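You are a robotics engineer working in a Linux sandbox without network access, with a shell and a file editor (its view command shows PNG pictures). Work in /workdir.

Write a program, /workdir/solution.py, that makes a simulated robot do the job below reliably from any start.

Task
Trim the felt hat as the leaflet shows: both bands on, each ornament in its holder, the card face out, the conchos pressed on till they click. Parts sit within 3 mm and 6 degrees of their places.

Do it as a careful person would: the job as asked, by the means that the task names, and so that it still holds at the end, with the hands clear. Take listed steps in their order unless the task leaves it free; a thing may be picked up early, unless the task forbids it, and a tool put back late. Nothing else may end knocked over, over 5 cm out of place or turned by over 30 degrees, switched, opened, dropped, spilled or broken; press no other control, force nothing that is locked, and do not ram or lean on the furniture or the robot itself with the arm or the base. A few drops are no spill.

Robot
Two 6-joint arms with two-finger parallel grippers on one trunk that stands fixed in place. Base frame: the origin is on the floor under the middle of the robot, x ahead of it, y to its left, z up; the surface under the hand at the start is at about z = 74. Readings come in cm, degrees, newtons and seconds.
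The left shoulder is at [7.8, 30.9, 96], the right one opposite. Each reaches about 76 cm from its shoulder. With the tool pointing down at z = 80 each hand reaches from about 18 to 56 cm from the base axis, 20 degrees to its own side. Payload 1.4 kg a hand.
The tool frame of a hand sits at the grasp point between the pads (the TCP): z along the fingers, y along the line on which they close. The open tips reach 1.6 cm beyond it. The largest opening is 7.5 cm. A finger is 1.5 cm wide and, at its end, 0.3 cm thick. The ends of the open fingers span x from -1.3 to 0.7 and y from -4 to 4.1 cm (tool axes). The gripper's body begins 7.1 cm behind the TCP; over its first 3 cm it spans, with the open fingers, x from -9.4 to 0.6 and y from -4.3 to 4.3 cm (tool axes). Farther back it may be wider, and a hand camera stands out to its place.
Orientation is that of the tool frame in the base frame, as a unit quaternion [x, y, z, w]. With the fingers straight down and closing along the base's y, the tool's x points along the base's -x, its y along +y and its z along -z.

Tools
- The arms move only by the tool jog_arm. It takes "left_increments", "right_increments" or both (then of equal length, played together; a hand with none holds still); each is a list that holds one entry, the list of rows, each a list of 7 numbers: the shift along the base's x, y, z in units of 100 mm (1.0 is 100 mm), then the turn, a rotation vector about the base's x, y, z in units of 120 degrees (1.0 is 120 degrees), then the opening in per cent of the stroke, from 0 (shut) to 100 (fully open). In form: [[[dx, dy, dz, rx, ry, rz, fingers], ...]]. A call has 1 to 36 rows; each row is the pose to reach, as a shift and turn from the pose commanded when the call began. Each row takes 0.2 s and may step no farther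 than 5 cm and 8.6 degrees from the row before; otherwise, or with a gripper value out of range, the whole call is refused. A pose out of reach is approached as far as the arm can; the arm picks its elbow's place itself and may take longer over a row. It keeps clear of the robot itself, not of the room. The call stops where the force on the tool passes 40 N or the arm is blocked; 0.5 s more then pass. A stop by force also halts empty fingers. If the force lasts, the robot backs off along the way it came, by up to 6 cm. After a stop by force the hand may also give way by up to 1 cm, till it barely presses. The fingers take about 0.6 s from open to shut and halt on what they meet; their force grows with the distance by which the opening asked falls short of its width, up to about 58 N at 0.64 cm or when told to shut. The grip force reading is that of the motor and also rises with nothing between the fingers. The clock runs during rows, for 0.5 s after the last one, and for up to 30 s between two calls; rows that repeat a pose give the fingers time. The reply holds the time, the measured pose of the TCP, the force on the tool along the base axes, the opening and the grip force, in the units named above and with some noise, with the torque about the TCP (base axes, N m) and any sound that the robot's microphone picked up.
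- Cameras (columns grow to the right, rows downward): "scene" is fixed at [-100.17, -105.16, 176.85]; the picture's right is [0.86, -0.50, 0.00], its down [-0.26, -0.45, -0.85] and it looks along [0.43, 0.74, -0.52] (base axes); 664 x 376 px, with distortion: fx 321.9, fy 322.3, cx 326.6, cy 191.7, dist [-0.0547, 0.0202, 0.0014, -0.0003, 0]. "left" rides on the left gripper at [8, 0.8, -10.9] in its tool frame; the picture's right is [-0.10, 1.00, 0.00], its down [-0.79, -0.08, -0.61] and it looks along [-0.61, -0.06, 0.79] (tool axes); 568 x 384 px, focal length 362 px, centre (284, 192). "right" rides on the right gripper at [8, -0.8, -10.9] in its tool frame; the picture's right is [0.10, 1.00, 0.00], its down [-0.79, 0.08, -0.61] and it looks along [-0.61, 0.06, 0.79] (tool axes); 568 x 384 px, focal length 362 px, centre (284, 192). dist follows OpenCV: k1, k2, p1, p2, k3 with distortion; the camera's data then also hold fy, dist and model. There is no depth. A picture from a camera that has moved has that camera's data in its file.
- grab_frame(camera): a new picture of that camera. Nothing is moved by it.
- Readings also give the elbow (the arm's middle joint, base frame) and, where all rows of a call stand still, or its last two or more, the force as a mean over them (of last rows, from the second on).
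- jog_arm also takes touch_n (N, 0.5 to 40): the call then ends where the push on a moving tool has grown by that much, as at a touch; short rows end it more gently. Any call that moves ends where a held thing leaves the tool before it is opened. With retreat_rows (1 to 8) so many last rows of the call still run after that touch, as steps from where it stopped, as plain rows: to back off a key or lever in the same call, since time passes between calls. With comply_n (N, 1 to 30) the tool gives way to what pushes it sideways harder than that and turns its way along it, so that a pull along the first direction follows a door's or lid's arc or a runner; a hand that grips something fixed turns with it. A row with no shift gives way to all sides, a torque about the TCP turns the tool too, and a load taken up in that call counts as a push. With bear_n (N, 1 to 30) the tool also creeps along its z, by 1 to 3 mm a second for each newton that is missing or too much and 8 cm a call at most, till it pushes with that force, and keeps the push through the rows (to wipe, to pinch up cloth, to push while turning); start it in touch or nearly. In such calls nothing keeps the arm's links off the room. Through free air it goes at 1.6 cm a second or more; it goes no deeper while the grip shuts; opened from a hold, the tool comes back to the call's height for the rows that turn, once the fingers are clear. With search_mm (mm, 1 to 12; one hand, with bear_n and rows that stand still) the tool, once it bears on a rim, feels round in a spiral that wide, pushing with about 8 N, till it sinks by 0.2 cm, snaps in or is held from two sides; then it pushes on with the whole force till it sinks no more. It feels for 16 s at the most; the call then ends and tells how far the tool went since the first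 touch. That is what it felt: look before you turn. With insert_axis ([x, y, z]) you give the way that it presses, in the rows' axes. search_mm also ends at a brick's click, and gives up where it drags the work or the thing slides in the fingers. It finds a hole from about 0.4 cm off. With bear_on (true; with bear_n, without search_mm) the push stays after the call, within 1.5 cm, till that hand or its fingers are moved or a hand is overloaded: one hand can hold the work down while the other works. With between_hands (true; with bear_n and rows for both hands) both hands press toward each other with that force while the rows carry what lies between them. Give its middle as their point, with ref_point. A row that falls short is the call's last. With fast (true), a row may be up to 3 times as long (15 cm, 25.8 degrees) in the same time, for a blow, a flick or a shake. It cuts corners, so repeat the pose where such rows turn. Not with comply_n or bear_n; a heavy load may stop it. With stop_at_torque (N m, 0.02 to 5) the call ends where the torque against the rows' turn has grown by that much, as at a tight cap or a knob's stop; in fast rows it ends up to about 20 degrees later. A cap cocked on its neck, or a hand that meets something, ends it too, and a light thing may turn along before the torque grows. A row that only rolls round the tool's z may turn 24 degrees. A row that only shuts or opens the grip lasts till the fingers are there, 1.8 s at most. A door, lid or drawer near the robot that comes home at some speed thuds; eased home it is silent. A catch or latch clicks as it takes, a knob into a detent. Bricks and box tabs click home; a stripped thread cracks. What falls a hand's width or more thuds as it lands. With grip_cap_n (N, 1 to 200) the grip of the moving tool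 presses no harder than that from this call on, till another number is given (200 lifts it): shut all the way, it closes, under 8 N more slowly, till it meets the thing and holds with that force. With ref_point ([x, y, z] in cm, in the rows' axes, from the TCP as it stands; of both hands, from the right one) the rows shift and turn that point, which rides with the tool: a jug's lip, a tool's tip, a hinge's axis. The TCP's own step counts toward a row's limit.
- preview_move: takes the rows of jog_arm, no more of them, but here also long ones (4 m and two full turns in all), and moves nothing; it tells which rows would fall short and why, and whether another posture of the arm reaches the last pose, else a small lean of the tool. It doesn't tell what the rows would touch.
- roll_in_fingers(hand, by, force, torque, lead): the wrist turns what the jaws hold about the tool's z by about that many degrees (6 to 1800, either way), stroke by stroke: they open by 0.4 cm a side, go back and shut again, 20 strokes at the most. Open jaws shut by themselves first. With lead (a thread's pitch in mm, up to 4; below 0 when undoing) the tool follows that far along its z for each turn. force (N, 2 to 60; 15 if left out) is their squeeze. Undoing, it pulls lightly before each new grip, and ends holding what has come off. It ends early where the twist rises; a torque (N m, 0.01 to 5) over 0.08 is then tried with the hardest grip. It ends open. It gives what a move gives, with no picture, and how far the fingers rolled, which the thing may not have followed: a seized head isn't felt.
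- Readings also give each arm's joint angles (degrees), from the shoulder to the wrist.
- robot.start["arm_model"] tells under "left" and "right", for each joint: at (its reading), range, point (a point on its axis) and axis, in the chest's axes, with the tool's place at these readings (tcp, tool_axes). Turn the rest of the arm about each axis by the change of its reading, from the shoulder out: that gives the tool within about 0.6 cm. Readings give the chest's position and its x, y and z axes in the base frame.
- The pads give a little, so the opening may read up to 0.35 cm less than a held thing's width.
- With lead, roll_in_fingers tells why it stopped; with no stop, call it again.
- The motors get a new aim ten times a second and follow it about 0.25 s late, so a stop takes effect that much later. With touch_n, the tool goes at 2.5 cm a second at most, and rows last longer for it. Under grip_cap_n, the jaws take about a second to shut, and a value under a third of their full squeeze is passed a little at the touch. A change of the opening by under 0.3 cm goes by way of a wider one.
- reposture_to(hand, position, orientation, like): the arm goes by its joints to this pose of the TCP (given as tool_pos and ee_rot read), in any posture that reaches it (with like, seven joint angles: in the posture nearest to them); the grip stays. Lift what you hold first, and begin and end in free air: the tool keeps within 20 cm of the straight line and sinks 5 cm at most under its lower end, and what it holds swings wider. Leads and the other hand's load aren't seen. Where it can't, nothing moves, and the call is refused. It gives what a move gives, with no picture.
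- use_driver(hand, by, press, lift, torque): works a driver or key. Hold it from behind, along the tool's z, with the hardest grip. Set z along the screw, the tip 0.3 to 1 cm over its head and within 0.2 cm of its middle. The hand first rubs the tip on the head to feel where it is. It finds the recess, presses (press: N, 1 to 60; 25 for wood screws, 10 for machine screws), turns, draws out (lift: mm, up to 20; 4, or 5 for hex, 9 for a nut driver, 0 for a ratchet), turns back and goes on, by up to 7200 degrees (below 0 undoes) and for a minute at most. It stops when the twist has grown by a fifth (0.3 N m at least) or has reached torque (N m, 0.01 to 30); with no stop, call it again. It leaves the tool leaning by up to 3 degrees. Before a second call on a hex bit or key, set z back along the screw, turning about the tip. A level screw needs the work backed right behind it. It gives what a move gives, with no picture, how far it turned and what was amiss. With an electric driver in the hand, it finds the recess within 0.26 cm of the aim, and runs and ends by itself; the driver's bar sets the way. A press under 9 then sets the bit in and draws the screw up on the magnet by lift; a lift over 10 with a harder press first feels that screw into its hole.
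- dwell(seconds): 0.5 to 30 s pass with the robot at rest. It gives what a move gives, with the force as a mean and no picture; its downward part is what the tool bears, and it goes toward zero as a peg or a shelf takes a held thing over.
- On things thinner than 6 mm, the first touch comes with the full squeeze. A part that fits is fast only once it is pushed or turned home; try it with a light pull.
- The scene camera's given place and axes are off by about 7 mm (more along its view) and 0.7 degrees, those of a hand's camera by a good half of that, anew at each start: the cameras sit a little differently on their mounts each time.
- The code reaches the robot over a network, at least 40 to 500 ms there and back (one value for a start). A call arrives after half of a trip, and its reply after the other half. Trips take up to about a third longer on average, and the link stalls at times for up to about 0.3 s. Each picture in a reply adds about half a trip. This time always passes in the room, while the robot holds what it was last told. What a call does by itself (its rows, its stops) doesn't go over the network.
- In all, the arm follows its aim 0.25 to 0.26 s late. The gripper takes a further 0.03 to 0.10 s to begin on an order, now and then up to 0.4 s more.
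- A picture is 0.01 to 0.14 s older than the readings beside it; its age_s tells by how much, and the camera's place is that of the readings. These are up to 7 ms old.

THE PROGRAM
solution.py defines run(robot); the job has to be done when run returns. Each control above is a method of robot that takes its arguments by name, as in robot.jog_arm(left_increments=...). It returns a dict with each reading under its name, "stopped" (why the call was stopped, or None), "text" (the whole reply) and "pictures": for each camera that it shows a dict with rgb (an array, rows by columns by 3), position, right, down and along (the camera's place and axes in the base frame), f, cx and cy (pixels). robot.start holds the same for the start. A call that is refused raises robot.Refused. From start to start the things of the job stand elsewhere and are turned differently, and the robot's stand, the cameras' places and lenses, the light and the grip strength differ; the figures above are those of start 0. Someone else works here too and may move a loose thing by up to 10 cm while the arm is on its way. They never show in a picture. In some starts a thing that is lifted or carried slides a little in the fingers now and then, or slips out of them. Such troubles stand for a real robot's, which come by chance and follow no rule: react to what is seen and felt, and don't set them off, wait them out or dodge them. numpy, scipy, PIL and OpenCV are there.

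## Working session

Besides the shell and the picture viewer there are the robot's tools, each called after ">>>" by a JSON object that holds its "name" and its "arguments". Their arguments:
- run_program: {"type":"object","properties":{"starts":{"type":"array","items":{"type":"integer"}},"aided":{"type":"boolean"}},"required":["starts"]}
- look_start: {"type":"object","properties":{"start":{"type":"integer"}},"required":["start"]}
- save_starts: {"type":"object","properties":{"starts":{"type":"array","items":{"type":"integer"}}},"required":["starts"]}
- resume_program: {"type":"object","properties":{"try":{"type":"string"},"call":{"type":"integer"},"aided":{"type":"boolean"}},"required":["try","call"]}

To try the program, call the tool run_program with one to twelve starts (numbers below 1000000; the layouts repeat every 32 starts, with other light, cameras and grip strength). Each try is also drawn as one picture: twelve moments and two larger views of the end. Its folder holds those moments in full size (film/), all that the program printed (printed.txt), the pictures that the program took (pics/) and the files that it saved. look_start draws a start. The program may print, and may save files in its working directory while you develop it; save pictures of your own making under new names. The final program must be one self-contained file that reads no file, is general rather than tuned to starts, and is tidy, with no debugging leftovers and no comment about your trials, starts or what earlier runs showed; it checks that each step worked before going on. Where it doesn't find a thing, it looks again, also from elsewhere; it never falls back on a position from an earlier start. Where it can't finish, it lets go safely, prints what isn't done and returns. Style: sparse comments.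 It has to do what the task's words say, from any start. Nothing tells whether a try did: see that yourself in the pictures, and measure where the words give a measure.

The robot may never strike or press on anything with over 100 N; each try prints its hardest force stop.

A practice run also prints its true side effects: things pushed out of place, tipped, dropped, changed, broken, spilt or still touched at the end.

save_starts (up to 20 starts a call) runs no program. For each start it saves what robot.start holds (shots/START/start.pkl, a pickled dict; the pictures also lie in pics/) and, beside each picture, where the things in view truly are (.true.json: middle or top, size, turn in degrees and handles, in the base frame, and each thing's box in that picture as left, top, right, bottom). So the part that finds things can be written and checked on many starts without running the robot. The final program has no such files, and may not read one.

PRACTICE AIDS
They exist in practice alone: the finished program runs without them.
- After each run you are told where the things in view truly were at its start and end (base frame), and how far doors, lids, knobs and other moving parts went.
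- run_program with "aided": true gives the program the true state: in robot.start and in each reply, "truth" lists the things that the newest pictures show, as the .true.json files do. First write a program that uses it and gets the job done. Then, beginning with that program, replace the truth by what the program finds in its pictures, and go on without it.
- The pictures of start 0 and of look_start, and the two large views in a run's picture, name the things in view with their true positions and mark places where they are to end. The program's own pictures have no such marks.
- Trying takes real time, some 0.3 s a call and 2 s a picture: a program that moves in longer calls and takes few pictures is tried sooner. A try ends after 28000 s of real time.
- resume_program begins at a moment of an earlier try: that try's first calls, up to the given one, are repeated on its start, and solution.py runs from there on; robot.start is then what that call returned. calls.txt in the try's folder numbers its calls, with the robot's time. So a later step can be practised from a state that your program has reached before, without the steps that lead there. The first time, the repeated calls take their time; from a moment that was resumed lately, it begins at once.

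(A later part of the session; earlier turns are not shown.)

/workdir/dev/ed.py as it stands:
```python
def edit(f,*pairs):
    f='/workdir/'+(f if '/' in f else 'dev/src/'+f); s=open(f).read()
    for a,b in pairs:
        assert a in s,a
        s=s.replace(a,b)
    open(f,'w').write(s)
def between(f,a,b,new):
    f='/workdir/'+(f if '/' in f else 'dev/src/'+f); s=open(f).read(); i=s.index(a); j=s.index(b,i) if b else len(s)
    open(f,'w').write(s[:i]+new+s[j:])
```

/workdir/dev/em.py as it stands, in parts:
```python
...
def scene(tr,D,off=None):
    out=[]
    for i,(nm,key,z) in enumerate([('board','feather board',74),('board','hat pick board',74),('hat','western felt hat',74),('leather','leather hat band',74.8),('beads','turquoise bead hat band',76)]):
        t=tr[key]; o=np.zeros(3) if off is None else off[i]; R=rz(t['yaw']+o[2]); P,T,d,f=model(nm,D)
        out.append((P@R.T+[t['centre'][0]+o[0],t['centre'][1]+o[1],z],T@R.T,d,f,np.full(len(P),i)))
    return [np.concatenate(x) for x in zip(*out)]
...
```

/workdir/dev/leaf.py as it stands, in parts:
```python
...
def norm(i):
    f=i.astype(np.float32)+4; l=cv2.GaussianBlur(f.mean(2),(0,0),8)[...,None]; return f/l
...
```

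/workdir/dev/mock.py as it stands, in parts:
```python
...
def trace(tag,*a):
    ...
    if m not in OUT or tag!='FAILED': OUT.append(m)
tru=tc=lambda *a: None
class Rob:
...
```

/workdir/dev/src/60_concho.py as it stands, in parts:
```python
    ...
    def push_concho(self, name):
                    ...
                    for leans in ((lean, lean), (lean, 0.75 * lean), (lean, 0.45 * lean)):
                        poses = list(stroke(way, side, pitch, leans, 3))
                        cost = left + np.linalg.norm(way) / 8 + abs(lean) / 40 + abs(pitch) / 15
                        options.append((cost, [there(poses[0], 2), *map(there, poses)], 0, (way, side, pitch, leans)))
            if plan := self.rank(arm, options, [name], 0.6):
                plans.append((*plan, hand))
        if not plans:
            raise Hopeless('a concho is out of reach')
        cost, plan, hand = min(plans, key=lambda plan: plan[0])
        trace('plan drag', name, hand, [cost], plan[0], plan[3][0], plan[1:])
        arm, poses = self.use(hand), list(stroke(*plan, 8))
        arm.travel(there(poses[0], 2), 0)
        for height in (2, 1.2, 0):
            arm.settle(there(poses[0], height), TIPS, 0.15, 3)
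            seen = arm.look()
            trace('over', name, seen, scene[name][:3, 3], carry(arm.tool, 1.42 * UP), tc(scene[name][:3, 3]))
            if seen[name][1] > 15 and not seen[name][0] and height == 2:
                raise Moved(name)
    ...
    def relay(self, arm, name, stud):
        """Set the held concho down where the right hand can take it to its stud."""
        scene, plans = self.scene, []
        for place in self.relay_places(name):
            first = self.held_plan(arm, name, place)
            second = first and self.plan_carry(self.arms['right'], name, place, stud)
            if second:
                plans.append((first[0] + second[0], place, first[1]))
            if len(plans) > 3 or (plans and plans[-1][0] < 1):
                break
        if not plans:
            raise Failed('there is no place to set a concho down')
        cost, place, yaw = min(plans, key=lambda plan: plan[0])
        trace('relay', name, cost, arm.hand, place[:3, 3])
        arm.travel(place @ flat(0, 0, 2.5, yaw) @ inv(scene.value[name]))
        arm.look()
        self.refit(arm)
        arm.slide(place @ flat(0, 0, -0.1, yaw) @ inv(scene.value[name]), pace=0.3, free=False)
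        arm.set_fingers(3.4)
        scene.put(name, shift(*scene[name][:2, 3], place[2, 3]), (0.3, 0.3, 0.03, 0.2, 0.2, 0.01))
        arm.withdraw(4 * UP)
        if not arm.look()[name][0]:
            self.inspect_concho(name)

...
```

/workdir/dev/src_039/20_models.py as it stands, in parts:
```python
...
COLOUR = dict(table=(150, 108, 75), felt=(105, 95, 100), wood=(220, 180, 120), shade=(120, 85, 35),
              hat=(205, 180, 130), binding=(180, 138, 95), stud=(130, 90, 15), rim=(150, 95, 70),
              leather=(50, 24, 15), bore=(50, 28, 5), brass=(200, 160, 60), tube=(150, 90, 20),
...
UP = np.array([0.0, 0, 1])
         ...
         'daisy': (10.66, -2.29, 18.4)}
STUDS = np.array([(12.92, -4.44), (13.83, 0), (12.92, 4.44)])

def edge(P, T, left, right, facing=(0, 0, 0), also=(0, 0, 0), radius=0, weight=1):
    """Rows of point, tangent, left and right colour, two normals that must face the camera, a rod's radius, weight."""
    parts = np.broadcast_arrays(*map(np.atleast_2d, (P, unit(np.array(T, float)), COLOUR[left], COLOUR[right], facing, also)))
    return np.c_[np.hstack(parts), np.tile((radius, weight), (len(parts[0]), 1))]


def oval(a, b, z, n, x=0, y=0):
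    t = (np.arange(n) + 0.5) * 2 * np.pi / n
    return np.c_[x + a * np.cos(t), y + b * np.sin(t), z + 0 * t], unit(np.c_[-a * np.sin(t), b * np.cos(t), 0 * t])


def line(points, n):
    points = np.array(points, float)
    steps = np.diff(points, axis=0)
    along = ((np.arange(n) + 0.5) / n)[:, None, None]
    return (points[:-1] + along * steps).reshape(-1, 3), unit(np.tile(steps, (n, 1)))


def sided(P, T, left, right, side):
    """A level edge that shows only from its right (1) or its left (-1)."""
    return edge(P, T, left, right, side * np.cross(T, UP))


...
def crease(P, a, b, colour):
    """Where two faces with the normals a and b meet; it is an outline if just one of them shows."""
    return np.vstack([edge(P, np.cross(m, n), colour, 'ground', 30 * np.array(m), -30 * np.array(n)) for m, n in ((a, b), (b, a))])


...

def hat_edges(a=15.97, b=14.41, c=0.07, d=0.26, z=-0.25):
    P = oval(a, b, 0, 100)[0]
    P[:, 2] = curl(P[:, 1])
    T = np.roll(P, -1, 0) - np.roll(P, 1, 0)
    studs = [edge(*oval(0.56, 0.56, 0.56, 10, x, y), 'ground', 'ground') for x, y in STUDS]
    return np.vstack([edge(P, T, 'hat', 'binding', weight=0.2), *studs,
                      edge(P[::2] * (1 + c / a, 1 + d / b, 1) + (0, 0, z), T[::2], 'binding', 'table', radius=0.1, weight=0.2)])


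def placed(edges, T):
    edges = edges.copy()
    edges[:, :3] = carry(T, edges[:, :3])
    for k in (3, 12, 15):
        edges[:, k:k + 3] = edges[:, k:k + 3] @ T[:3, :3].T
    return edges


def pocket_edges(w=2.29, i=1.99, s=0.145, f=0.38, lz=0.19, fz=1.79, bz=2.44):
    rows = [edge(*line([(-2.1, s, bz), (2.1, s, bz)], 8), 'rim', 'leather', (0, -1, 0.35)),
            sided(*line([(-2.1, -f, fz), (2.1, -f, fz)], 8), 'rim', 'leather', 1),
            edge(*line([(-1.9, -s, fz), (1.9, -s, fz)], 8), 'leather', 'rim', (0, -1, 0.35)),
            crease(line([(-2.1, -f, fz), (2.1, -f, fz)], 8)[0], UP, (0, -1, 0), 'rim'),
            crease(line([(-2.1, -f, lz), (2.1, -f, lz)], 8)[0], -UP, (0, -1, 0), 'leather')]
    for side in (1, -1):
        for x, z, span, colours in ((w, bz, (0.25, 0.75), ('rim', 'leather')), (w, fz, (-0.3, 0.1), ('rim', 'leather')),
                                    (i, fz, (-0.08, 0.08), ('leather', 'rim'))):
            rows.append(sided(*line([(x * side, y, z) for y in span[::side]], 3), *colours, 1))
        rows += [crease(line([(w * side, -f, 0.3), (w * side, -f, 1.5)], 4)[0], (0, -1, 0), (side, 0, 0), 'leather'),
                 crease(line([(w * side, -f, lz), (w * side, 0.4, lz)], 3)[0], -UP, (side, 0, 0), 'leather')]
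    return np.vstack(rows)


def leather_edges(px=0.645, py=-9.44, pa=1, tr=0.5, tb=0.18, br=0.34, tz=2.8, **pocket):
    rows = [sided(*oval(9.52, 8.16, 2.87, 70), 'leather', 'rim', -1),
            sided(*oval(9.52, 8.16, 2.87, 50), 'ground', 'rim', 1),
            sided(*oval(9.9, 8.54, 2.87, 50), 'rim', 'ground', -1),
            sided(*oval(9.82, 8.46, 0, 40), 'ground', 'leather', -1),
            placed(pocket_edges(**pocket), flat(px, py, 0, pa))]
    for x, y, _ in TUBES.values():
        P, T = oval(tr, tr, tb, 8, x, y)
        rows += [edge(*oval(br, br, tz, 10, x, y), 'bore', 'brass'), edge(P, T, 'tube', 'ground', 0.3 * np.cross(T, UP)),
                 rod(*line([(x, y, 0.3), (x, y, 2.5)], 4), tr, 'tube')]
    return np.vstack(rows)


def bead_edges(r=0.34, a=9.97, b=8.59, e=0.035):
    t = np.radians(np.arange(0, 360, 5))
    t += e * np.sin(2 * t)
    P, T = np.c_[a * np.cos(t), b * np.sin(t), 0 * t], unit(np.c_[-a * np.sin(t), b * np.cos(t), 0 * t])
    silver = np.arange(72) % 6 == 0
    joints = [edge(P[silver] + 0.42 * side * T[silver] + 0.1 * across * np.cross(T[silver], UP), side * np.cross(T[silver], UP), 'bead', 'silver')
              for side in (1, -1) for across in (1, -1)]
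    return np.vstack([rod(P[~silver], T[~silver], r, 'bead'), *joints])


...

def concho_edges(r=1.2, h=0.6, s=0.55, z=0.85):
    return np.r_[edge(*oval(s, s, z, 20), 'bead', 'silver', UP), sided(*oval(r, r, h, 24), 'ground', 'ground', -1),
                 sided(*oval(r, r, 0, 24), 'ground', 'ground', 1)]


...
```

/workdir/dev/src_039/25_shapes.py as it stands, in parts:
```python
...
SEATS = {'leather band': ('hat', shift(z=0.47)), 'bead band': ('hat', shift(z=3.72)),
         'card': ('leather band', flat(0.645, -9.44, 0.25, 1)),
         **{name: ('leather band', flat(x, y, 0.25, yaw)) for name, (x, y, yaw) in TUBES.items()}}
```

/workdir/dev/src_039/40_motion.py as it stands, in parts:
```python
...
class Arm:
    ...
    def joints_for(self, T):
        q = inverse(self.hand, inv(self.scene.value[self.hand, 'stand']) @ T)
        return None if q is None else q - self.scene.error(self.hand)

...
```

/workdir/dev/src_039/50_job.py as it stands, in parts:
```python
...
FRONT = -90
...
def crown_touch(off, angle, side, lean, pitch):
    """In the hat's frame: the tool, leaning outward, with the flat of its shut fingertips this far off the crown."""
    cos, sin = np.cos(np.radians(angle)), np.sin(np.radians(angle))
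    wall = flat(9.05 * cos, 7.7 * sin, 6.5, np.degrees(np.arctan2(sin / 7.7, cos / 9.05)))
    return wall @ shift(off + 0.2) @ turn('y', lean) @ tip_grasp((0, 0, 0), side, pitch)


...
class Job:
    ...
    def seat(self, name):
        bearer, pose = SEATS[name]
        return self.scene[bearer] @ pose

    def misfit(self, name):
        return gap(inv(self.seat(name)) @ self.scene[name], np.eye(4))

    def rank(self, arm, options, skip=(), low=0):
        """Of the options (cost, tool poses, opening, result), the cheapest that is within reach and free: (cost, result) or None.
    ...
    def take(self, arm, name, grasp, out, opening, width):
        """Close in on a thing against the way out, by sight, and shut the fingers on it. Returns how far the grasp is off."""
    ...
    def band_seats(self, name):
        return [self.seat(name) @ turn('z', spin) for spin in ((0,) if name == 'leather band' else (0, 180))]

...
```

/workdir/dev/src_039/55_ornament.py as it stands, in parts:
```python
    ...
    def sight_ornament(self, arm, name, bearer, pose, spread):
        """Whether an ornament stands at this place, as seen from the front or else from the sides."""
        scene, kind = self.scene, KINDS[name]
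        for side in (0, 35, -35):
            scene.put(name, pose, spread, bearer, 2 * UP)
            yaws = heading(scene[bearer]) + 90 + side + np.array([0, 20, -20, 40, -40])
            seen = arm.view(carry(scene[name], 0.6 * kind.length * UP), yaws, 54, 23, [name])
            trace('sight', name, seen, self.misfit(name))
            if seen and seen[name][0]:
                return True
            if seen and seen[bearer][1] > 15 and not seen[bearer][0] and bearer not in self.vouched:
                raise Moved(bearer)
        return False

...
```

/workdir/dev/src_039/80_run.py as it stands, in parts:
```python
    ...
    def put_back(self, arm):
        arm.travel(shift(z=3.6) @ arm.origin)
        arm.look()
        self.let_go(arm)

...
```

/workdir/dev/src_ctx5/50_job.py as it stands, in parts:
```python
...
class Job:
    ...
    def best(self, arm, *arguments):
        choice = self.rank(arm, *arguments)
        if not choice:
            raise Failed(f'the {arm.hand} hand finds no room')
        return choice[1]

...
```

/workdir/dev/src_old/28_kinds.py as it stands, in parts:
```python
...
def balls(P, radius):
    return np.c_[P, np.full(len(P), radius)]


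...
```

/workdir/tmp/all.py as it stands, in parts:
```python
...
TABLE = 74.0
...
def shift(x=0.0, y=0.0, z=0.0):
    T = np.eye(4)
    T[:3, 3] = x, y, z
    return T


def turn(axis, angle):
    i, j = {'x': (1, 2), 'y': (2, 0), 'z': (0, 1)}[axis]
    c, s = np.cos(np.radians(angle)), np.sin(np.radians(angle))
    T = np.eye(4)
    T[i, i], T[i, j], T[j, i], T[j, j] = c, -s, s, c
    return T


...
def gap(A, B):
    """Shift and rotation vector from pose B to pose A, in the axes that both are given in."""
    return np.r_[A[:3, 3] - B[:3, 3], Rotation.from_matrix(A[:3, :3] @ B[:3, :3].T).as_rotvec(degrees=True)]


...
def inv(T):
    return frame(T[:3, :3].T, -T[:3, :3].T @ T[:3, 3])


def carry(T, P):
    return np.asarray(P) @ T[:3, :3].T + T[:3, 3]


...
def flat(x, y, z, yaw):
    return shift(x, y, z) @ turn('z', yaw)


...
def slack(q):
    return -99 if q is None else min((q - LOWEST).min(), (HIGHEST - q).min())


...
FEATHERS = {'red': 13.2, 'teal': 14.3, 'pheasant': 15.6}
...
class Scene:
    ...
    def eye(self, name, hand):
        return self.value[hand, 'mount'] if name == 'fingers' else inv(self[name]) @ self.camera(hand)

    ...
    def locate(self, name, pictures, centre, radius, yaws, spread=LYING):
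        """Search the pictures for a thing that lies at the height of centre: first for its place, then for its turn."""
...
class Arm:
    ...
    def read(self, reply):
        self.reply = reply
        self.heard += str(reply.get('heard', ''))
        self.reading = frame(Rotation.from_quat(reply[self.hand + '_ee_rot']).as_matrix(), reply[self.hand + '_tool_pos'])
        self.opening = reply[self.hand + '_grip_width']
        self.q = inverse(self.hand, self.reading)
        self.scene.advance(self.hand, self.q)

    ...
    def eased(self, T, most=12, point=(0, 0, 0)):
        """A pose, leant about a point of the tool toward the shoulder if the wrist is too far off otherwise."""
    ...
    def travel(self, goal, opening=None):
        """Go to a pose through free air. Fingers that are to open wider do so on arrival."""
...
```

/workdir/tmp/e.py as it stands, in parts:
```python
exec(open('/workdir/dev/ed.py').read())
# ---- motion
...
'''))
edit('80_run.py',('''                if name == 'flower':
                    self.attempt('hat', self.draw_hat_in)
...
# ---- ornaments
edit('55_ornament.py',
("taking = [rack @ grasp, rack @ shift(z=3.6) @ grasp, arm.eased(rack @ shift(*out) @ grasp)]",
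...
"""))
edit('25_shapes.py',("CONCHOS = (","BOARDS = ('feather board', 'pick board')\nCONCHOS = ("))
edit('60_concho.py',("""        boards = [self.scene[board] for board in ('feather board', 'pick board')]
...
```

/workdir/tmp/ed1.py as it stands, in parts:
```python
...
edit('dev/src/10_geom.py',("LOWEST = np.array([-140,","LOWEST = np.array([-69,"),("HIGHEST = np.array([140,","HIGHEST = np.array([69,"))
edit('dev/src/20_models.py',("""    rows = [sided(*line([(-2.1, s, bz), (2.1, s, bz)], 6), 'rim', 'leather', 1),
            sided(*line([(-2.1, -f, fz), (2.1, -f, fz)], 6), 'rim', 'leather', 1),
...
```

```bash
cd /workdir; cat dev/src/30_vision.py dev/src/37_tip.py
```

```text
# ---------------------------------------------------------------- vision

class Picture:
    def __init__(self, hand, data, q, opening):
        self.hand, self.q, self.opening = hand, q, opening
        self.focal, self.centre = data['f'], np.array([data['cx'], data['cy']]) - 0.5
        self.rgb = cv2.GaussianBlur(np.asarray(data['rgb'], np.float32), (0, 0), 0.6)
        self.backdrop = cv2.medianBlur(np.ascontiguousarray(data['rgb'], np.uint8), 21)
        self.size = np.array(self.rgb.shape[1::-1])
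        self.slopes, self.free = {}, None

    def project(self, Q):
        return Q[..., :2] / np.maximum(Q[..., 2:], 1) * self.focal + self.centre

    def look_up(self, image, u):
        u = np.clip(np.rint(u).astype(int), 0, self.size - 1)
        return image[u[..., 1], u[..., 0]]

    def turquoise_spots(self):
        """Centres and radii of the round turquoise patches."""
        red, green, blue = np.moveaxis(np.log(self.rgb + 10), 2, 0)
        mask = ((green + blue) / 2 - red > 0.3) & (blue - green < 0.25) & (green - blue < 0.5)
        _, _, stats, centres = cv2.connectedComponentsWithStats(mask[:330].astype(np.uint8))
        return [(centre, np.sqrt(area / np.pi)) for (_, _, w, h, area), centre in zip(stats[1:], centres[1:])
                if area > max(7, 0.5 * w * h) and max(w, h) < 2.4 * min(w, h)]

    def response(self, edges, u, normal, blur):
        """How well the blurred picture's slopes at the pixels u agree with these edges."""
        if blur not in self.slopes:
            smooth = cv2.GaussianBlur(np.log(self.rgb + 10), (0, 0), blur)
            self.slopes[blur] = np.stack([cv2.Sobel(smooth, -1, 1, 0), cv2.Sobel(smooth, -1, 0, 1)], 2) * blur / 3.2
        side = np.where(np.isnan(edges[:, 6:7]), -6, 6)
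        ground = self.look_up(self.backdrop, (u[:1] if u.ndim > normal.ndim else u) + side * normal)
        slopes = self.look_up(self.slopes[blur], u)
        across = slopes[..., 0, :] * normal[..., :1] + slopes[..., 1, :] * normal[..., 1:]
        along = slopes[..., 0, :] * normal[..., 1:] - slopes[..., 1, :] * normal[..., :1]
        any_contrast = np.isnan(edges[:, 6:12]).all(1)
        expected = np.where(any_contrast[:, None], unit(across), contrast(edges, ground, ground))
        value = (across * expected).sum(-1) - 0.5 * np.abs((along * expected).sum(-1))
        return np.where(any_contrast, 0.3 * np.tanh(value / 0.15), np.clip(value, -0.2, 0.4))

    def find_edges(self, edges, u, normal, reach, floor=0):
        """Offset along each normal to the nearest strong edge of the expected colours, and its strength."""
        steps = np.arange(-reach - 2, reach + 3.0)
        at = (u + steps[:, None, None] * normal).astype(np.float32)
        profile = cv2.remap(self.rgb, at[..., 0], at[..., 1], cv2.INTER_LINEAR, borderMode=cv2.BORDER_REPLICATE)
        profile = np.maximum(profile, floor * profile.max(0))
        level = cv2.blur(profile, (1, 7))[2:-2] + 10
        rise, expected = profile[2:] - profile[:-2], contrast(edges, profile[:-4], profile[4:])
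        before, here, after = ((rise[k:len(rise) - 2 + k] / level * expected).sum(2) for k in range(3))
        strength = here * (here >= before) * (here >= after) * likeness(edges, profile[:-4], profile[4:])
        best = (strength * np.exp(-0.5 * (steps[2:-2, None] / (0.7 * reach)) ** 2)).argmax(0)
        a, b, c, strength = (x[best, np.arange(len(u))] for x in (before, here, after, strength))
        return steps[2:-2][best] + np.clip(0.5 * (a - c) / np.minimum(a - 2 * b + c, -1e-6), -0.5, 0.5), strength


def hue(rgb):
    logs = np.log(rgb + 10.0)
    return logs - logs.mean(-1, keepdims=True)


def contrast(edges, left, right):
    """The direction in which the log colour changes over each edge; the picture's colours stand in for the ground."""
    left, right = (np.where(np.isnan(own), seen, own) for own, seen in ((edges[:, 6:9], left), (edges[:, 9:12], right)))
    change = np.log((right + 10.0) / (left + 10.0))
    return unit(change - 0.5 * np.isnan(edges[:, 6:12]).any(1, keepdims=True) * change.mean(-1, keepdims=True))


def likeness(edges, left, right):
    """For outlines against the ground: whether the inner side is nearer to the thing's hue than the outer one."""
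    flipped = np.isnan(edges[:, 6:7])
    own = hue(np.where(flipped, edges[:, 9:12], edges[:, 6:9]))
    inner, outer = (np.linalg.norm(hue(np.where(flipped, b, a)) - own, axis=-1) for a, b in ((left, right), (right, left)))
    return np.where(np.isnan(edges[:, 6]) != np.isnan(edges[:, 9]), np.exp(-(inner / (0.45 + 0.6 * outer)) ** 4), 1)


def sight(edges, eye, picture):
    """For a camera at the pose eye in a model's frame: its edge points' pixels, normals and Jacobians."""
    P, T = edges[:, :3], edges[:, 3:6]
    P = P + edges[:, 18:19] * unit(np.cross(P - eye[:3, 3], T))
    Q = carry(inv(eye), P)
    depth = np.maximum(Q[:, 2:], 1)
    G = np.stack([eye[:3, k] - Q[:, k:k + 1] / depth * eye[:3, 2] for k in (0, 1)], 1) * (picture.focal / depth)[:, None]
    tangent = unit((G * T[:, None]).sum(2))
    J = np.concatenate([G, np.radians(np.cross(P[:, None], G))], 2)
    return picture.project(Q), np.c_[-tangent[:, 1], tangent[:, 0]], J


def faces(edges, ray):
    return np.all([((normal * ray).sum(-1) > 0.12) | ~normal.any(1) for normal in (edges[:, 12:15], edges[:, 15:18])], 0)



class Tip:
    """Where the end of a held stem shows in the hand's pictures: a belief over a grid of pixels laid along the stem."""

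    GRID = np.stack(np.mgrid[-26:40.1:0.5, -16:16.1:0.5], 2)

    def __init__(self, scene, name, picture, *held):
        self.scene, self.name, self.held = scene, name, held
        scene.put(name, *held)
        eye, kind = scene.eye(name, picture.hand), KINDS[name]
        edges = scene.in_view(name, picture, eye)
        top = edges[edges[:, 18] == STEM, 2].max(initial=1)
        Q = carry(inv(eye), np.outer((0, top, kind.neck), UP))
        end, last, neck = picture.project(Q)
        way = unit(neck - end)
        self.half, self.length = STEM * picture.focal / Q[0, 2], max(np.linalg.norm(last - end), 6)
        self.pixels = (end + self.GRID @ (way, (way[1], -way[0]))).astype(np.float32)
        J = self.jacobian(picture)[1] @ scene.seen_motion(name, picture.hand)
        distance = ((self.pixels - end) @ np.linalg.inv(J @ scene.cov @ J.T + 2 * np.eye(2)) * (self.pixels - end)).sum(2)
        self.static, self.belief, self.pixel = 0, np.exp(-distance / 2), end
        self.slipped = np.exp(-distance / 18) * (self.GRID[..., 0] < max(self.length - 6, 4))
        self.update(picture)
        elsewhere = np.linalg.norm(self.pixels - self.pixel, axis=2) > 5
        self.static = elsewhere * np.maximum(cv2.dilate(self.score(picture), np.ones((5, 5))) - 0.5, 0)

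    def jacobian(self, picture):
        u, _, J = sight(edge((0, 0, 0), UP, 'ground', 'ground'), self.scene.eye(self.name, picture.hand), picture)
        return u[0], J[0]

    def score(self, picture):
        """How much each pixel looks like the round end of two parallel edges."""
        patch = np.log(cv2.remap(picture.rgb, self.pixels, None, cv2.INTER_CUBIC, borderMode=cv2.BORDER_REPLICATE).clip(0) + 25)
        along, across = np.gradient(patch, 0.5, axis=(0, 1))
        half = self.half

        def at(M, s, t):
            return cv2.warpAffine(M, np.array([[1.0, 0, -2 * t], [0, 1, -2 * s]]), M.shape[::-1], borderMode=cv2.BORDER_REPLICATE)

        def ridge(angle):
            c, s = np.cos(angle), np.sin(angle)
            n, t = np.linalg.norm(c * across + s * along, axis=2), np.linalg.norm(c * along - s * across, axis=2)
            crest = np.minimum(n / (np.maximum(at(n, s, c), at(n, -s, -c)) + 1e-4), 1)
            return np.tanh(n / 0.04) * (crest * n / (n + t + 0.01)) ** 2

        sides = (at(ridge(0), 0, half) + at(ridge(0), 0, -half)) / 2
        body = np.mean([at(sides, s, 0) for s in np.arange(half, min(self.length, 16))], 0)
        beyond = np.mean([at(sides, s, 0) for s in range(-4, 1)], 0)
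        cap = np.mean([at(ridge(a), 1.15 * half * (1 - np.sin(a)), -half * np.cos(a) * (0.55 + 0.45 * abs(np.cos(a))))
                       for a in np.radians(range(30, 151, 20))], 0)
        step = np.tanh(np.linalg.norm(cv2.blur(along, (int(2 * half) | 1, 1)), axis=2) / 0.12)
        cut = np.max([at(step, s, 0) for s in np.arange(half + 1, max(min(self.length - 1.5, 12), half + 2))], 0)
        score = body - 0.6 * beyond + 1.2 * cap - 0.5 * cut
        if self.name in FEATHERS:
            vane = np.exp(-np.square(hue(np.exp(patch) - 25) - hue(np.array(COLOUR[self.name]))).sum(2) / 0.3)
            score += 0.5 * np.mean([at(vane, self.length + s, 0) - at(vane, self.length - s, 0) for s in range(2, 6)], 0)
        return score

    def update(self, picture):
        """Weigh a picture, and turn the held thing in the scene so that its stem ends at the likeliest pixel."""
        scene, hand = self.scene, picture.hand
        if not scene.clear_line(scene.camera(hand)[:3, 3], scene[self.name][:3, 3], margin=-0.02):
            return
        belief = cv2.GaussianBlur(self.belief, (0, 0), 1)
        self.belief = (belief / belief.sum() + 0.01 * self.slipped / self.slipped.sum()) * np.exp(8 * (self.score(picture) - self.static))
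        self.pixel = self.pixels.reshape(-1, 2)[self.belief.argmax()]
        scene.put(self.name, *self.held)
        (u, J), A = self.jacobian(picture), scene.seen_motion(self.name, hand)
        gain = A @ scene.cov @ A.T @ J.T
        move = gain @ np.linalg.solve(J @ gain + 0.1 * np.eye(2), self.pixel - u)
        scene.value[self.name] = scene.value[self.name] @ screw(move)
```

```bash
cd /workdir; export OMP_NUM_THREADS=1; python3 - <<'E'
exec(open('dev/ed.py').read())
edit('20_models.py',
(" stud=(130, 90, 15),",""),
('''def hat_edges(a=15.97, b=14.41, c=0.07, d=0.26, z=-0.25):
    P = oval(a, b, 0, 100)[0]''','''def hat_edges():
    P = oval(15.97, 14.41, 0, 100)[0]'''),
("P[::2] * (1 + c / a, 1 + d / b, 1) + (0, 0, z)","P[::2] * (1.0044, 1.018, 1) - 0.25 * UP"),
('''def pocket_edges(w=2.29, i=1.99, s=0.145, f=0.38, lz=0.19, fz=1.79, bz=2.44):
    rows = [edge(*line([(-2.1, s, bz), (2.1, s, bz)], 8), 'rim', 'leather', (0, -1, 0.35)),
            sided(*line([(-2.1, -f, fz), (2.1, -f, fz)], 8), 'rim', 'leather', 1),
            edge(*line([(-1.9, -s, fz), (1.9, -s, fz)], 8), 'leather', 'rim', (0, -1, 0.35)),
            crease(line([(-2.1, -f, fz), (2.1, -f, fz)], 8)[0], UP, (0, -1, 0), 'rim'),
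            crease(line([(-2.1, -f, lz), (2.1, -f, lz)], 8)[0], -UP, (0, -1, 0), 'leather')]
    for side in (1, -1):
        for x, z, span, colours in ((w, bz, (0.25, 0.75), ('rim', 'leather')), (w, fz, (-0.3, 0.1), ('rim', 'leather')),
                                    (i, fz, (-0.08, 0.08), ('leather', 'rim'))):
            rows.append(sided(*line([(x * side, y, z) for y in span[::side]], 3), *colours, 1))
        rows += [crease(line([(w * side, -f, 0.3), (w * side, -f, 1.5)], 4)[0], (0, -1, 0), (side, 0, 0), 'leather'),
                 crease(line([(w * side, -f, lz), (w * side, 0.4, lz)], 3)[0], -UP, (side, 0, 0), 'leather')]
''','''def pocket_edges():
    end, slot, front, bottom, lip, top = 2.29, 0.145, -0.38, 0.19, 1.79, 2.44
    rows = [edge(*line([(-2.1, slot, top), (2.1, slot, top)], 8), 'rim', 'leather', (0, -1, 0.35)),
            sided(*line([(-2.1, front, lip), (2.1, front, lip)], 8), 'rim', 'leather', 1),
            edge(*line([(-1.9, -slot, lip), (1.9, -slot, lip)], 8), 'leather', 'rim', (0, -1, 0.35)),
            crease(line([(-2.1, front, lip), (2.1, front, lip)], 8)[0], UP, (0, -1, 0), 'rim'),
            crease(line([(-2.1, front, bottom), (2.1, front, bottom)], 8)[0], -UP, (0, -1, 0), 'leather')]
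    for side in (1, -1):
        for x, z, span, colours in ((end, top, (0.25, 0.75), ('rim', 'leather')), (end, lip, (-0.3, 0.1), ('rim', 'leather')),
                                    (1.99, lip, (-0.08, 0.08), ('leather', 'rim'))):
            rows.append(sided(*line([(x * side, y, z) for y in span[::side]], 3), *colours, 1))
        x = end * side
        rows += [crease(line([(x, front, 0.3), (x, front, 1.5)], 4)[0], (0, -1, 0), (side, 0, 0), 'leather'),
                 crease(line([(x, front, bottom), (x, 0.4, bottom)], 3)[0], -UP, (side, 0, 0), 'leather')]
'''),
("def leather_edges(px=0.645, py=-9.44, pa=1, tr=0.5, tb=0.18, br=0.34, tz=2.8, **pocket):","def leather_edges():"),
("placed(pocket_edges(**pocket), flat(px, py, 0, pa))","placed(pocket_edges(), POCKET)"),
("oval(tr, tr, tb, 8, x, y)","oval(0.5, 0.5, 0.18, 8, x, y)"),
("oval(br, br, tz, 10, x, y)","oval(0.34, 0.34, 2.8, 10, x, y)"),
("4), tr, 'tube')","4), 0.5, 'tube')"),
("STUDS = np","POCKET = flat(0.645, -9.44, 0, 1)\nSTUDS = np"),
("def bead_edges(r=0.34, a=9.97, b=8.59, e=0.035):\n    t = np.radians(np.arange(0, 360, 5))\n    t += e * np","def bead_edges():\n    a, b, t = 9.97, 8.59, np.radians(np.arange(0, 360, 5))\n    t += 0.035 * np"),
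("T[~silver], r, 'bead')","T[~silver], 0.34, 'bead')"),
('''def concho_edges(r=1.2, h=0.6, s=0.55, z=0.85):
    return np.r_[edge(*oval(s, s, z, 20), 'bead', 'silver', UP), sided(*oval(r, r, h, 24), 'ground', 'ground', -1),
                 sided(*oval(r, r, 0, 24), 'ground', 'ground', 1)]''','''def concho_edges():
    return np.r_[edge(*oval(0.55, 0.55, 0.85, 20), 'bead', 'silver', UP), sided(*oval(1.2, 1.2, 0.6, 24), 'ground', 'ground', -1),
                 sided(*oval(1.2, 1.2, 0, 24), 'ground', 'ground', 1)]'''))
edit('25_shapes.py',("flat(0.645, -9.44, 0.25, 1)","POCKET @ shift(z=0.25)"))
edit('55_ornament.py',("for side in (0, 35, -35):","for side, tilt in ((0, 54), (35, 54), (-35, 54), (0, 25)):"),("yaws, 54, 23,","yaws, tilt, 23,"))
edit('80_run.py',("arm.travel(shift(z=3.6) @ arm.origin)","arm.travel(arm.eased(shift(z=3.6) @ arm.origin))"))
E
cat > dev/lint.py <<'E'
import ast,re,collections
src=''.join(open(f).read() for f in sorted(__import__('glob').glob('/workdir/dev/src/[0-9]*.py')))
src='\n'.join(l for l in src.split('\n') if not re.match(r' *trace\(',l))
t=ast.parse(src)
words=collections.Counter(re.findall(r'[A-Za-z_]\w*',src))
for n in ast.walk(t):
    if isinstance(n,(ast.FunctionDef,ast.ClassDef)) and words[n.name]<2: print('unused def',n.name)
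    if isinstance(n,ast.FunctionDef):
        st={x.id for x in ast.walk(n) if isinstance(x,ast.Name) and isinstance(x.ctx,ast.Store)}|{a.arg for a in n.args.args}
        ld={x.id for x in ast.walk(n) if isinstance(x,ast.Name) and isinstance(x.ctx,ast.Load)}
        u=st-ld-{'_','self'}
        if u: print(n.name,u)
for n in t.body:
    if isinstance(n,ast.Assign):
        for x in ast.walk(n.targets[0]):
            if isinstance(x,ast.Name) and words[x.id]<2: print('unused',x.id)
print('long lines',[len(l) for l in src.split('\n') if len(l)>140], 'lines',src.count('\n'))
E
python3 dev/lint.py; timeout 300 python3 dev/mock.py "[2]" v | grep -o "FAILED[^,]*"
```

```text
unused def run
unused def __contains__
unused def __getitem__
unused def misfit
relay {'cost'}
long lines [146, 144, 141, 148, 169, 144, 141, 164, 159, 160] lines 2175
FAILED concho 2: there is no free way @fit_concho:2134>relay:2075>travel:1157>route:26>route:1149
```

```bash
cd /workdir; awk 'length>140 && !/^ *trace\(/ {print FILENAME": "FNR": "$0}' dev/src/*.py; cat dev/full.py; grep -n "misfit" dev/*.py | head -3; grep -n "def trace" -B3 -A12 dev/harness.py | head -50
```

```text
dev/src/20_models.py: 140:     joints = [edge(P[silver] + 0.42 * side * T[silver] + 0.1 * across * np.cross(T[silver], UP), side * np.cross(T[silver], UP), 'bead', 'silver')
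dev/src/40_motion.py: 94:         return {self.hand + '_increments': [[[*np.round(gap(T, self.sent) / (10, 10, 10, 120, 120, 120), 7).tolist(), fingers] for T in poses]]}
dev/src/40_motion.py: 217:             points.append(np.r_[carry(tool, balls[:, :3]) + np.outer(balls[:, 2] > 0, low * UP), np.linspace(wrist[:3, 3], elbow[:3, 3], 6)])
dev/src/50_job.py: 207:         scene.locate('leaflet', [pictures['left'][5], *pictures['right'][4:]], np.array([68, between[1], TABLE]), 12, FRONT + np.arange(-24, 25, 4))
dev/src/50_job.py: 253:                 best.append(self.rank(arm, [(abs(touch[2] - 15) / 20 + abs(touch[3]) / 30, [T @ crown_touch(off, *touch) for T in stages for off in (-1.5, 2)], 0, touch)
dev/src/50_job.py: 330:             cost = np.maximum(stretch, reach) + 2 * np.maximum(36 - scene['hat'][0, 3] - shifts[:, 0], 0) + 0.4 * np.linalg.norm(shifts, axis=1)
dev/src/50_job.py: 369:         seats = [seat for seat in self.band_seats(name) if slack(arm.joints_for(seat @ shift(z=13.3 - rest) @ inv(scene.value[name]))) > 0.5]
dev/src/50_job.py: 372:         spin = min((inv(self.seat(name)) @ seat for seat in seats), key=lambda T: -slack(arm.joints_for(self.seat(name) @ T @ shift(z=6) @ inv(scene.value[name]))))
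dev/src/55_ornament.py: 68:         off = self.take(arm, name, turn('z', spin) @ grasp, carry(turn('z', spin), self.out), 4.2 if name in FEATHERS else width + 2.2 + abs(spin) / 30, width)
dev/src/60_concho.py: 160:             for (left, way), side, pitch, lean in itertools.product(ways, (90, -90), (0, 10, -10, 18, -18, 28, -28), (-25, -12, 0, 15, 26, 35, 42, 48, 54, 59)):
def body(r):
    job=Job(r)
    try: job.trim()
    finally: print('not done',[(n,str(job.troubles.get(n))) for n in ('leather band','bead band',*ORDER) if n not in job.done],int(SPY[0].t))
def run(robot): dev_main(robot,body)
66-    if isinstance(x,(float,np.floating)): return '%.2f'%x
67-    if isinstance(x,(tuple,list)): return '('+' '.join(fmt(y) for y in x)+')'
68-    return str(x)
69:def trace(tag,*a):
70-    name=a[0] if a and isinstance(a[0],str) else None
71-    try: extra=where(name) if name in RACKS and TRUE[name] in SPY[0].truth else (tru(name),) if name in TRUE and tru(name) else ()
72-    except Exception: extra=()
73-    say(tag,*[fmt(x,name) for x in a],*(['|'] if extra else []),*map(fmt,extra))
74-    if tag=='FAILED': print(SPY[0].n,int(SPY[0].t),tag,*a,flush=True)
75-def tc(point,ref=None):
76-    C=[t for k,t in SPY[0].truth.items() if isinstance(k,tuple)]
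77-    if not C: return None
78-    t=min(C,key=lambda t:np.linalg.norm(np.array(t['centre'])-point)); c=np.array(t['centre'])
79-    return (carry(inv(truepose(ref)),c) if ref and TRUE[ref] in SPY[0].truth else c),t['tilt']
80-def setup_job(robot):
81-    job=Job(robot); job.scene,job.arms=setup(robot); return job
```

```bash
cd /workdir; export OMP_NUM_THREADS=1; python3 - <<'E'
exec(open('dev/ed.py').read())
edit('20_models.py',("""    joints = [edge(P[silver] + 0.42 * side * T[silver] + 0.1 * across * np.cross(T[silver], UP), side * np.cross(T[silver], UP), 'bead', 'silver')
""","""    outward = np.cross(T[silver], UP)
    joints = [edge(P[silver] + 0.42 * side * T[silver] + 0.1 * across * outward, side * outward, 'bead', 'silver')
"""))
edit('40_motion.py',("""        return {self.hand + '_increments': [[[*np.round(gap(T, self.sent) / (10, 10, 10, 120, 120, 120), 7).tolist(), fingers] for T in poses]]}
""","""        steps = np.round([gap(T, self.sent) / (10, 10, 10, 120, 120, 120) for T in poses], 7).tolist()
        return {self.hand + '_increments': [[[*step, fingers] for step in steps]]}
"""),
("""            points.append(np.r_[carry(tool, balls[:, :3]) + np.outer(balls[:, 2] > 0, low * UP), np.linspace(wrist[:3, 3], elbow[:3, 3], 6)])
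""","""            forearm = np.linspace(wrist[:3, 3], elbow[:3, 3], 6)
            points.append(np.r_[carry(tool, balls[:, :3]) + np.outer(balls[:, 2] > 0, low * UP), forearm])
"""))
edit('50_job.py',
("""        scene.locate('leaflet', [pictures['left'][5], *pictures['right'][4:]], np.array([68, between[1], TABLE]), 12, FRONT + np.arange(-24, 25, 4))
""","""        behind = np.array([68, between[1], TABLE])
        scene.locate('leaflet', pictures['left'][5:] + pictures['right'][4:], behind, 12, FRONT + np.arange(-24, 25, 4))
"""),
("""                best.append(self.rank(arm, [(abs(touch[2] - 15) / 20 + abs(touch[3]) / 30, [T @ crown_touch(off, *touch) for T in stages for off in (-1.5, 2)], 0, touch)
                                            for touch in touches], ['hat']))
""","""                options = [(abs(touch[2] - 15) / 20 + abs(touch[3]) / 30,
                            [T @ crown_touch(off, *touch) for T in stages for off in (-1.5, 2)], 0, touch) for touch in touches]
                best.append(self.rank(arm, options, ['hat']))
"""),
("""            cost = np.maximum(stretch, reach) + 2 * np.maximum(36 - scene['hat'][0, 3] - shifts[:, 0], 0) + 0.4 * np.linalg.norm(shifts, axis=1)
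""","""            cramp = np.maximum(36 - scene['hat'][0, 3] - shifts[:, 0], 0)
            cost = np.maximum(stretch, reach) + 2 * cramp + 0.4 * np.linalg.norm(shifts, axis=1)
"""),
("""        seats = [seat for seat in self.band_seats(name) if slack(arm.joints_for(seat @ shift(z=13.3 - rest) @ inv(scene.value[name]))) > 0.5]
""","""
        def ease(seat, z):
            return slack(arm.joints_for(seat @ shift(z=z) @ inv(scene.value[name])))

        seats = [seat for seat in self.band_seats(name) if ease(seat, 13.3 - rest) > 0.5]
"""),
("""        spin = min((inv(self.seat(name)) @ seat for seat in seats), key=lambda T: -slack(arm.joints_for(self.seat(name) @ T @ shift(z=6) @ inv(scene.value[name]))))
""","""        spin = inv(self.seat(name)) @ max(seats, key=lambda seat: ease(seat, 6))
"""),
("""    def misfit(self, name):
        return gap(inv(self.seat(name)) @ self.scene[name], np.eye(4))

""",""))
edit('55_ornament.py',("""        off = self.take(arm, name, turn('z', spin) @ grasp, carry(turn('z', spin), self.out), 4.2 if name in FEATHERS else width + 2.2 + abs(spin) / 30, width)
""","""        opening = 4.2 if name in FEATHERS else width + 2.2 + abs(spin) / 30
        off = self.take(arm, name, turn('z', spin) @ grasp, carry(turn('z', spin), self.out), opening, width)
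"""))
edit('60_concho.py',("""            for (left, way), side, pitch, lean in itertools.product(ways, (90, -90), (0, 10, -10, 18, -18, 28, -28), (-25, -12, 0, 15, 26, 35, 42, 48, 54, 59)):
""","""            for (left, way), side, pitch, lean in itertools.product(ways, (90, -90), (0, 10, -10, 18, -18, 28, -28),
                                                                    (-25, -12, 0, 15, 26, 35, 42, 48, 54, 59)):
"""),
("cost, place, yaw = min(plans","_, place, yaw = min(plans"),("trace('relay', name, cost,","trace('relay', name, _,"),
("cost, plan, hand = min(plans","_, plan, hand = min(plans"),("name, hand, [cost],","name, hand, [_],"))
for f in ('dev/harness.py',):
    open(f,'a').write("\nJob.misfit=lambda self,name: gap(inv(self.seat(name)) @ self.scene[name], np.eye(4))\n")
edit('dev/mock.py',("tru=tc=lambda","Job.misfit=lambda *a:0\ntru=tc=lambda"))
E
python3 dev/lint.py; timeout 300 python3 dev/mock.py "[20]"; dev/build.sh full; cp -r dev/src dev/src_040
```

```text
unused def run
unused def __contains__
unused def __getitem__
long lines [] lines 2184
20 clock 1065 cpu 13 | twist -65 [[126.0, -90.0, 15.0, 30.0], [-54.0, 90.0, 15.0, 0.0]], twist -21 [[210.0, -90.0, 15.0, 0.0], [30.0, 90.0, 15.0, 15.0]], leat r 0.0, bead r 0.8, card 4.1(y-0 t5 z5.2 tw0 sp0 l0), c1 l 0.1 t0, relay 0.8, c2 r 3.4 t38, relay 1.0, c3 r 0.3 t0, star 7.5(y180 t25 z7.0 tw0 sp25 l0), heart 2.7, daisy 6.7(y180 t20 z6.9 tw20 sp0 l0), pushhat r [-2.  4.], flower 1.4, red 1.7, teal 7.9(y180 t25 z8.8 tw0 sp25 l0), pheasant 2.9
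2310 solution.py
```

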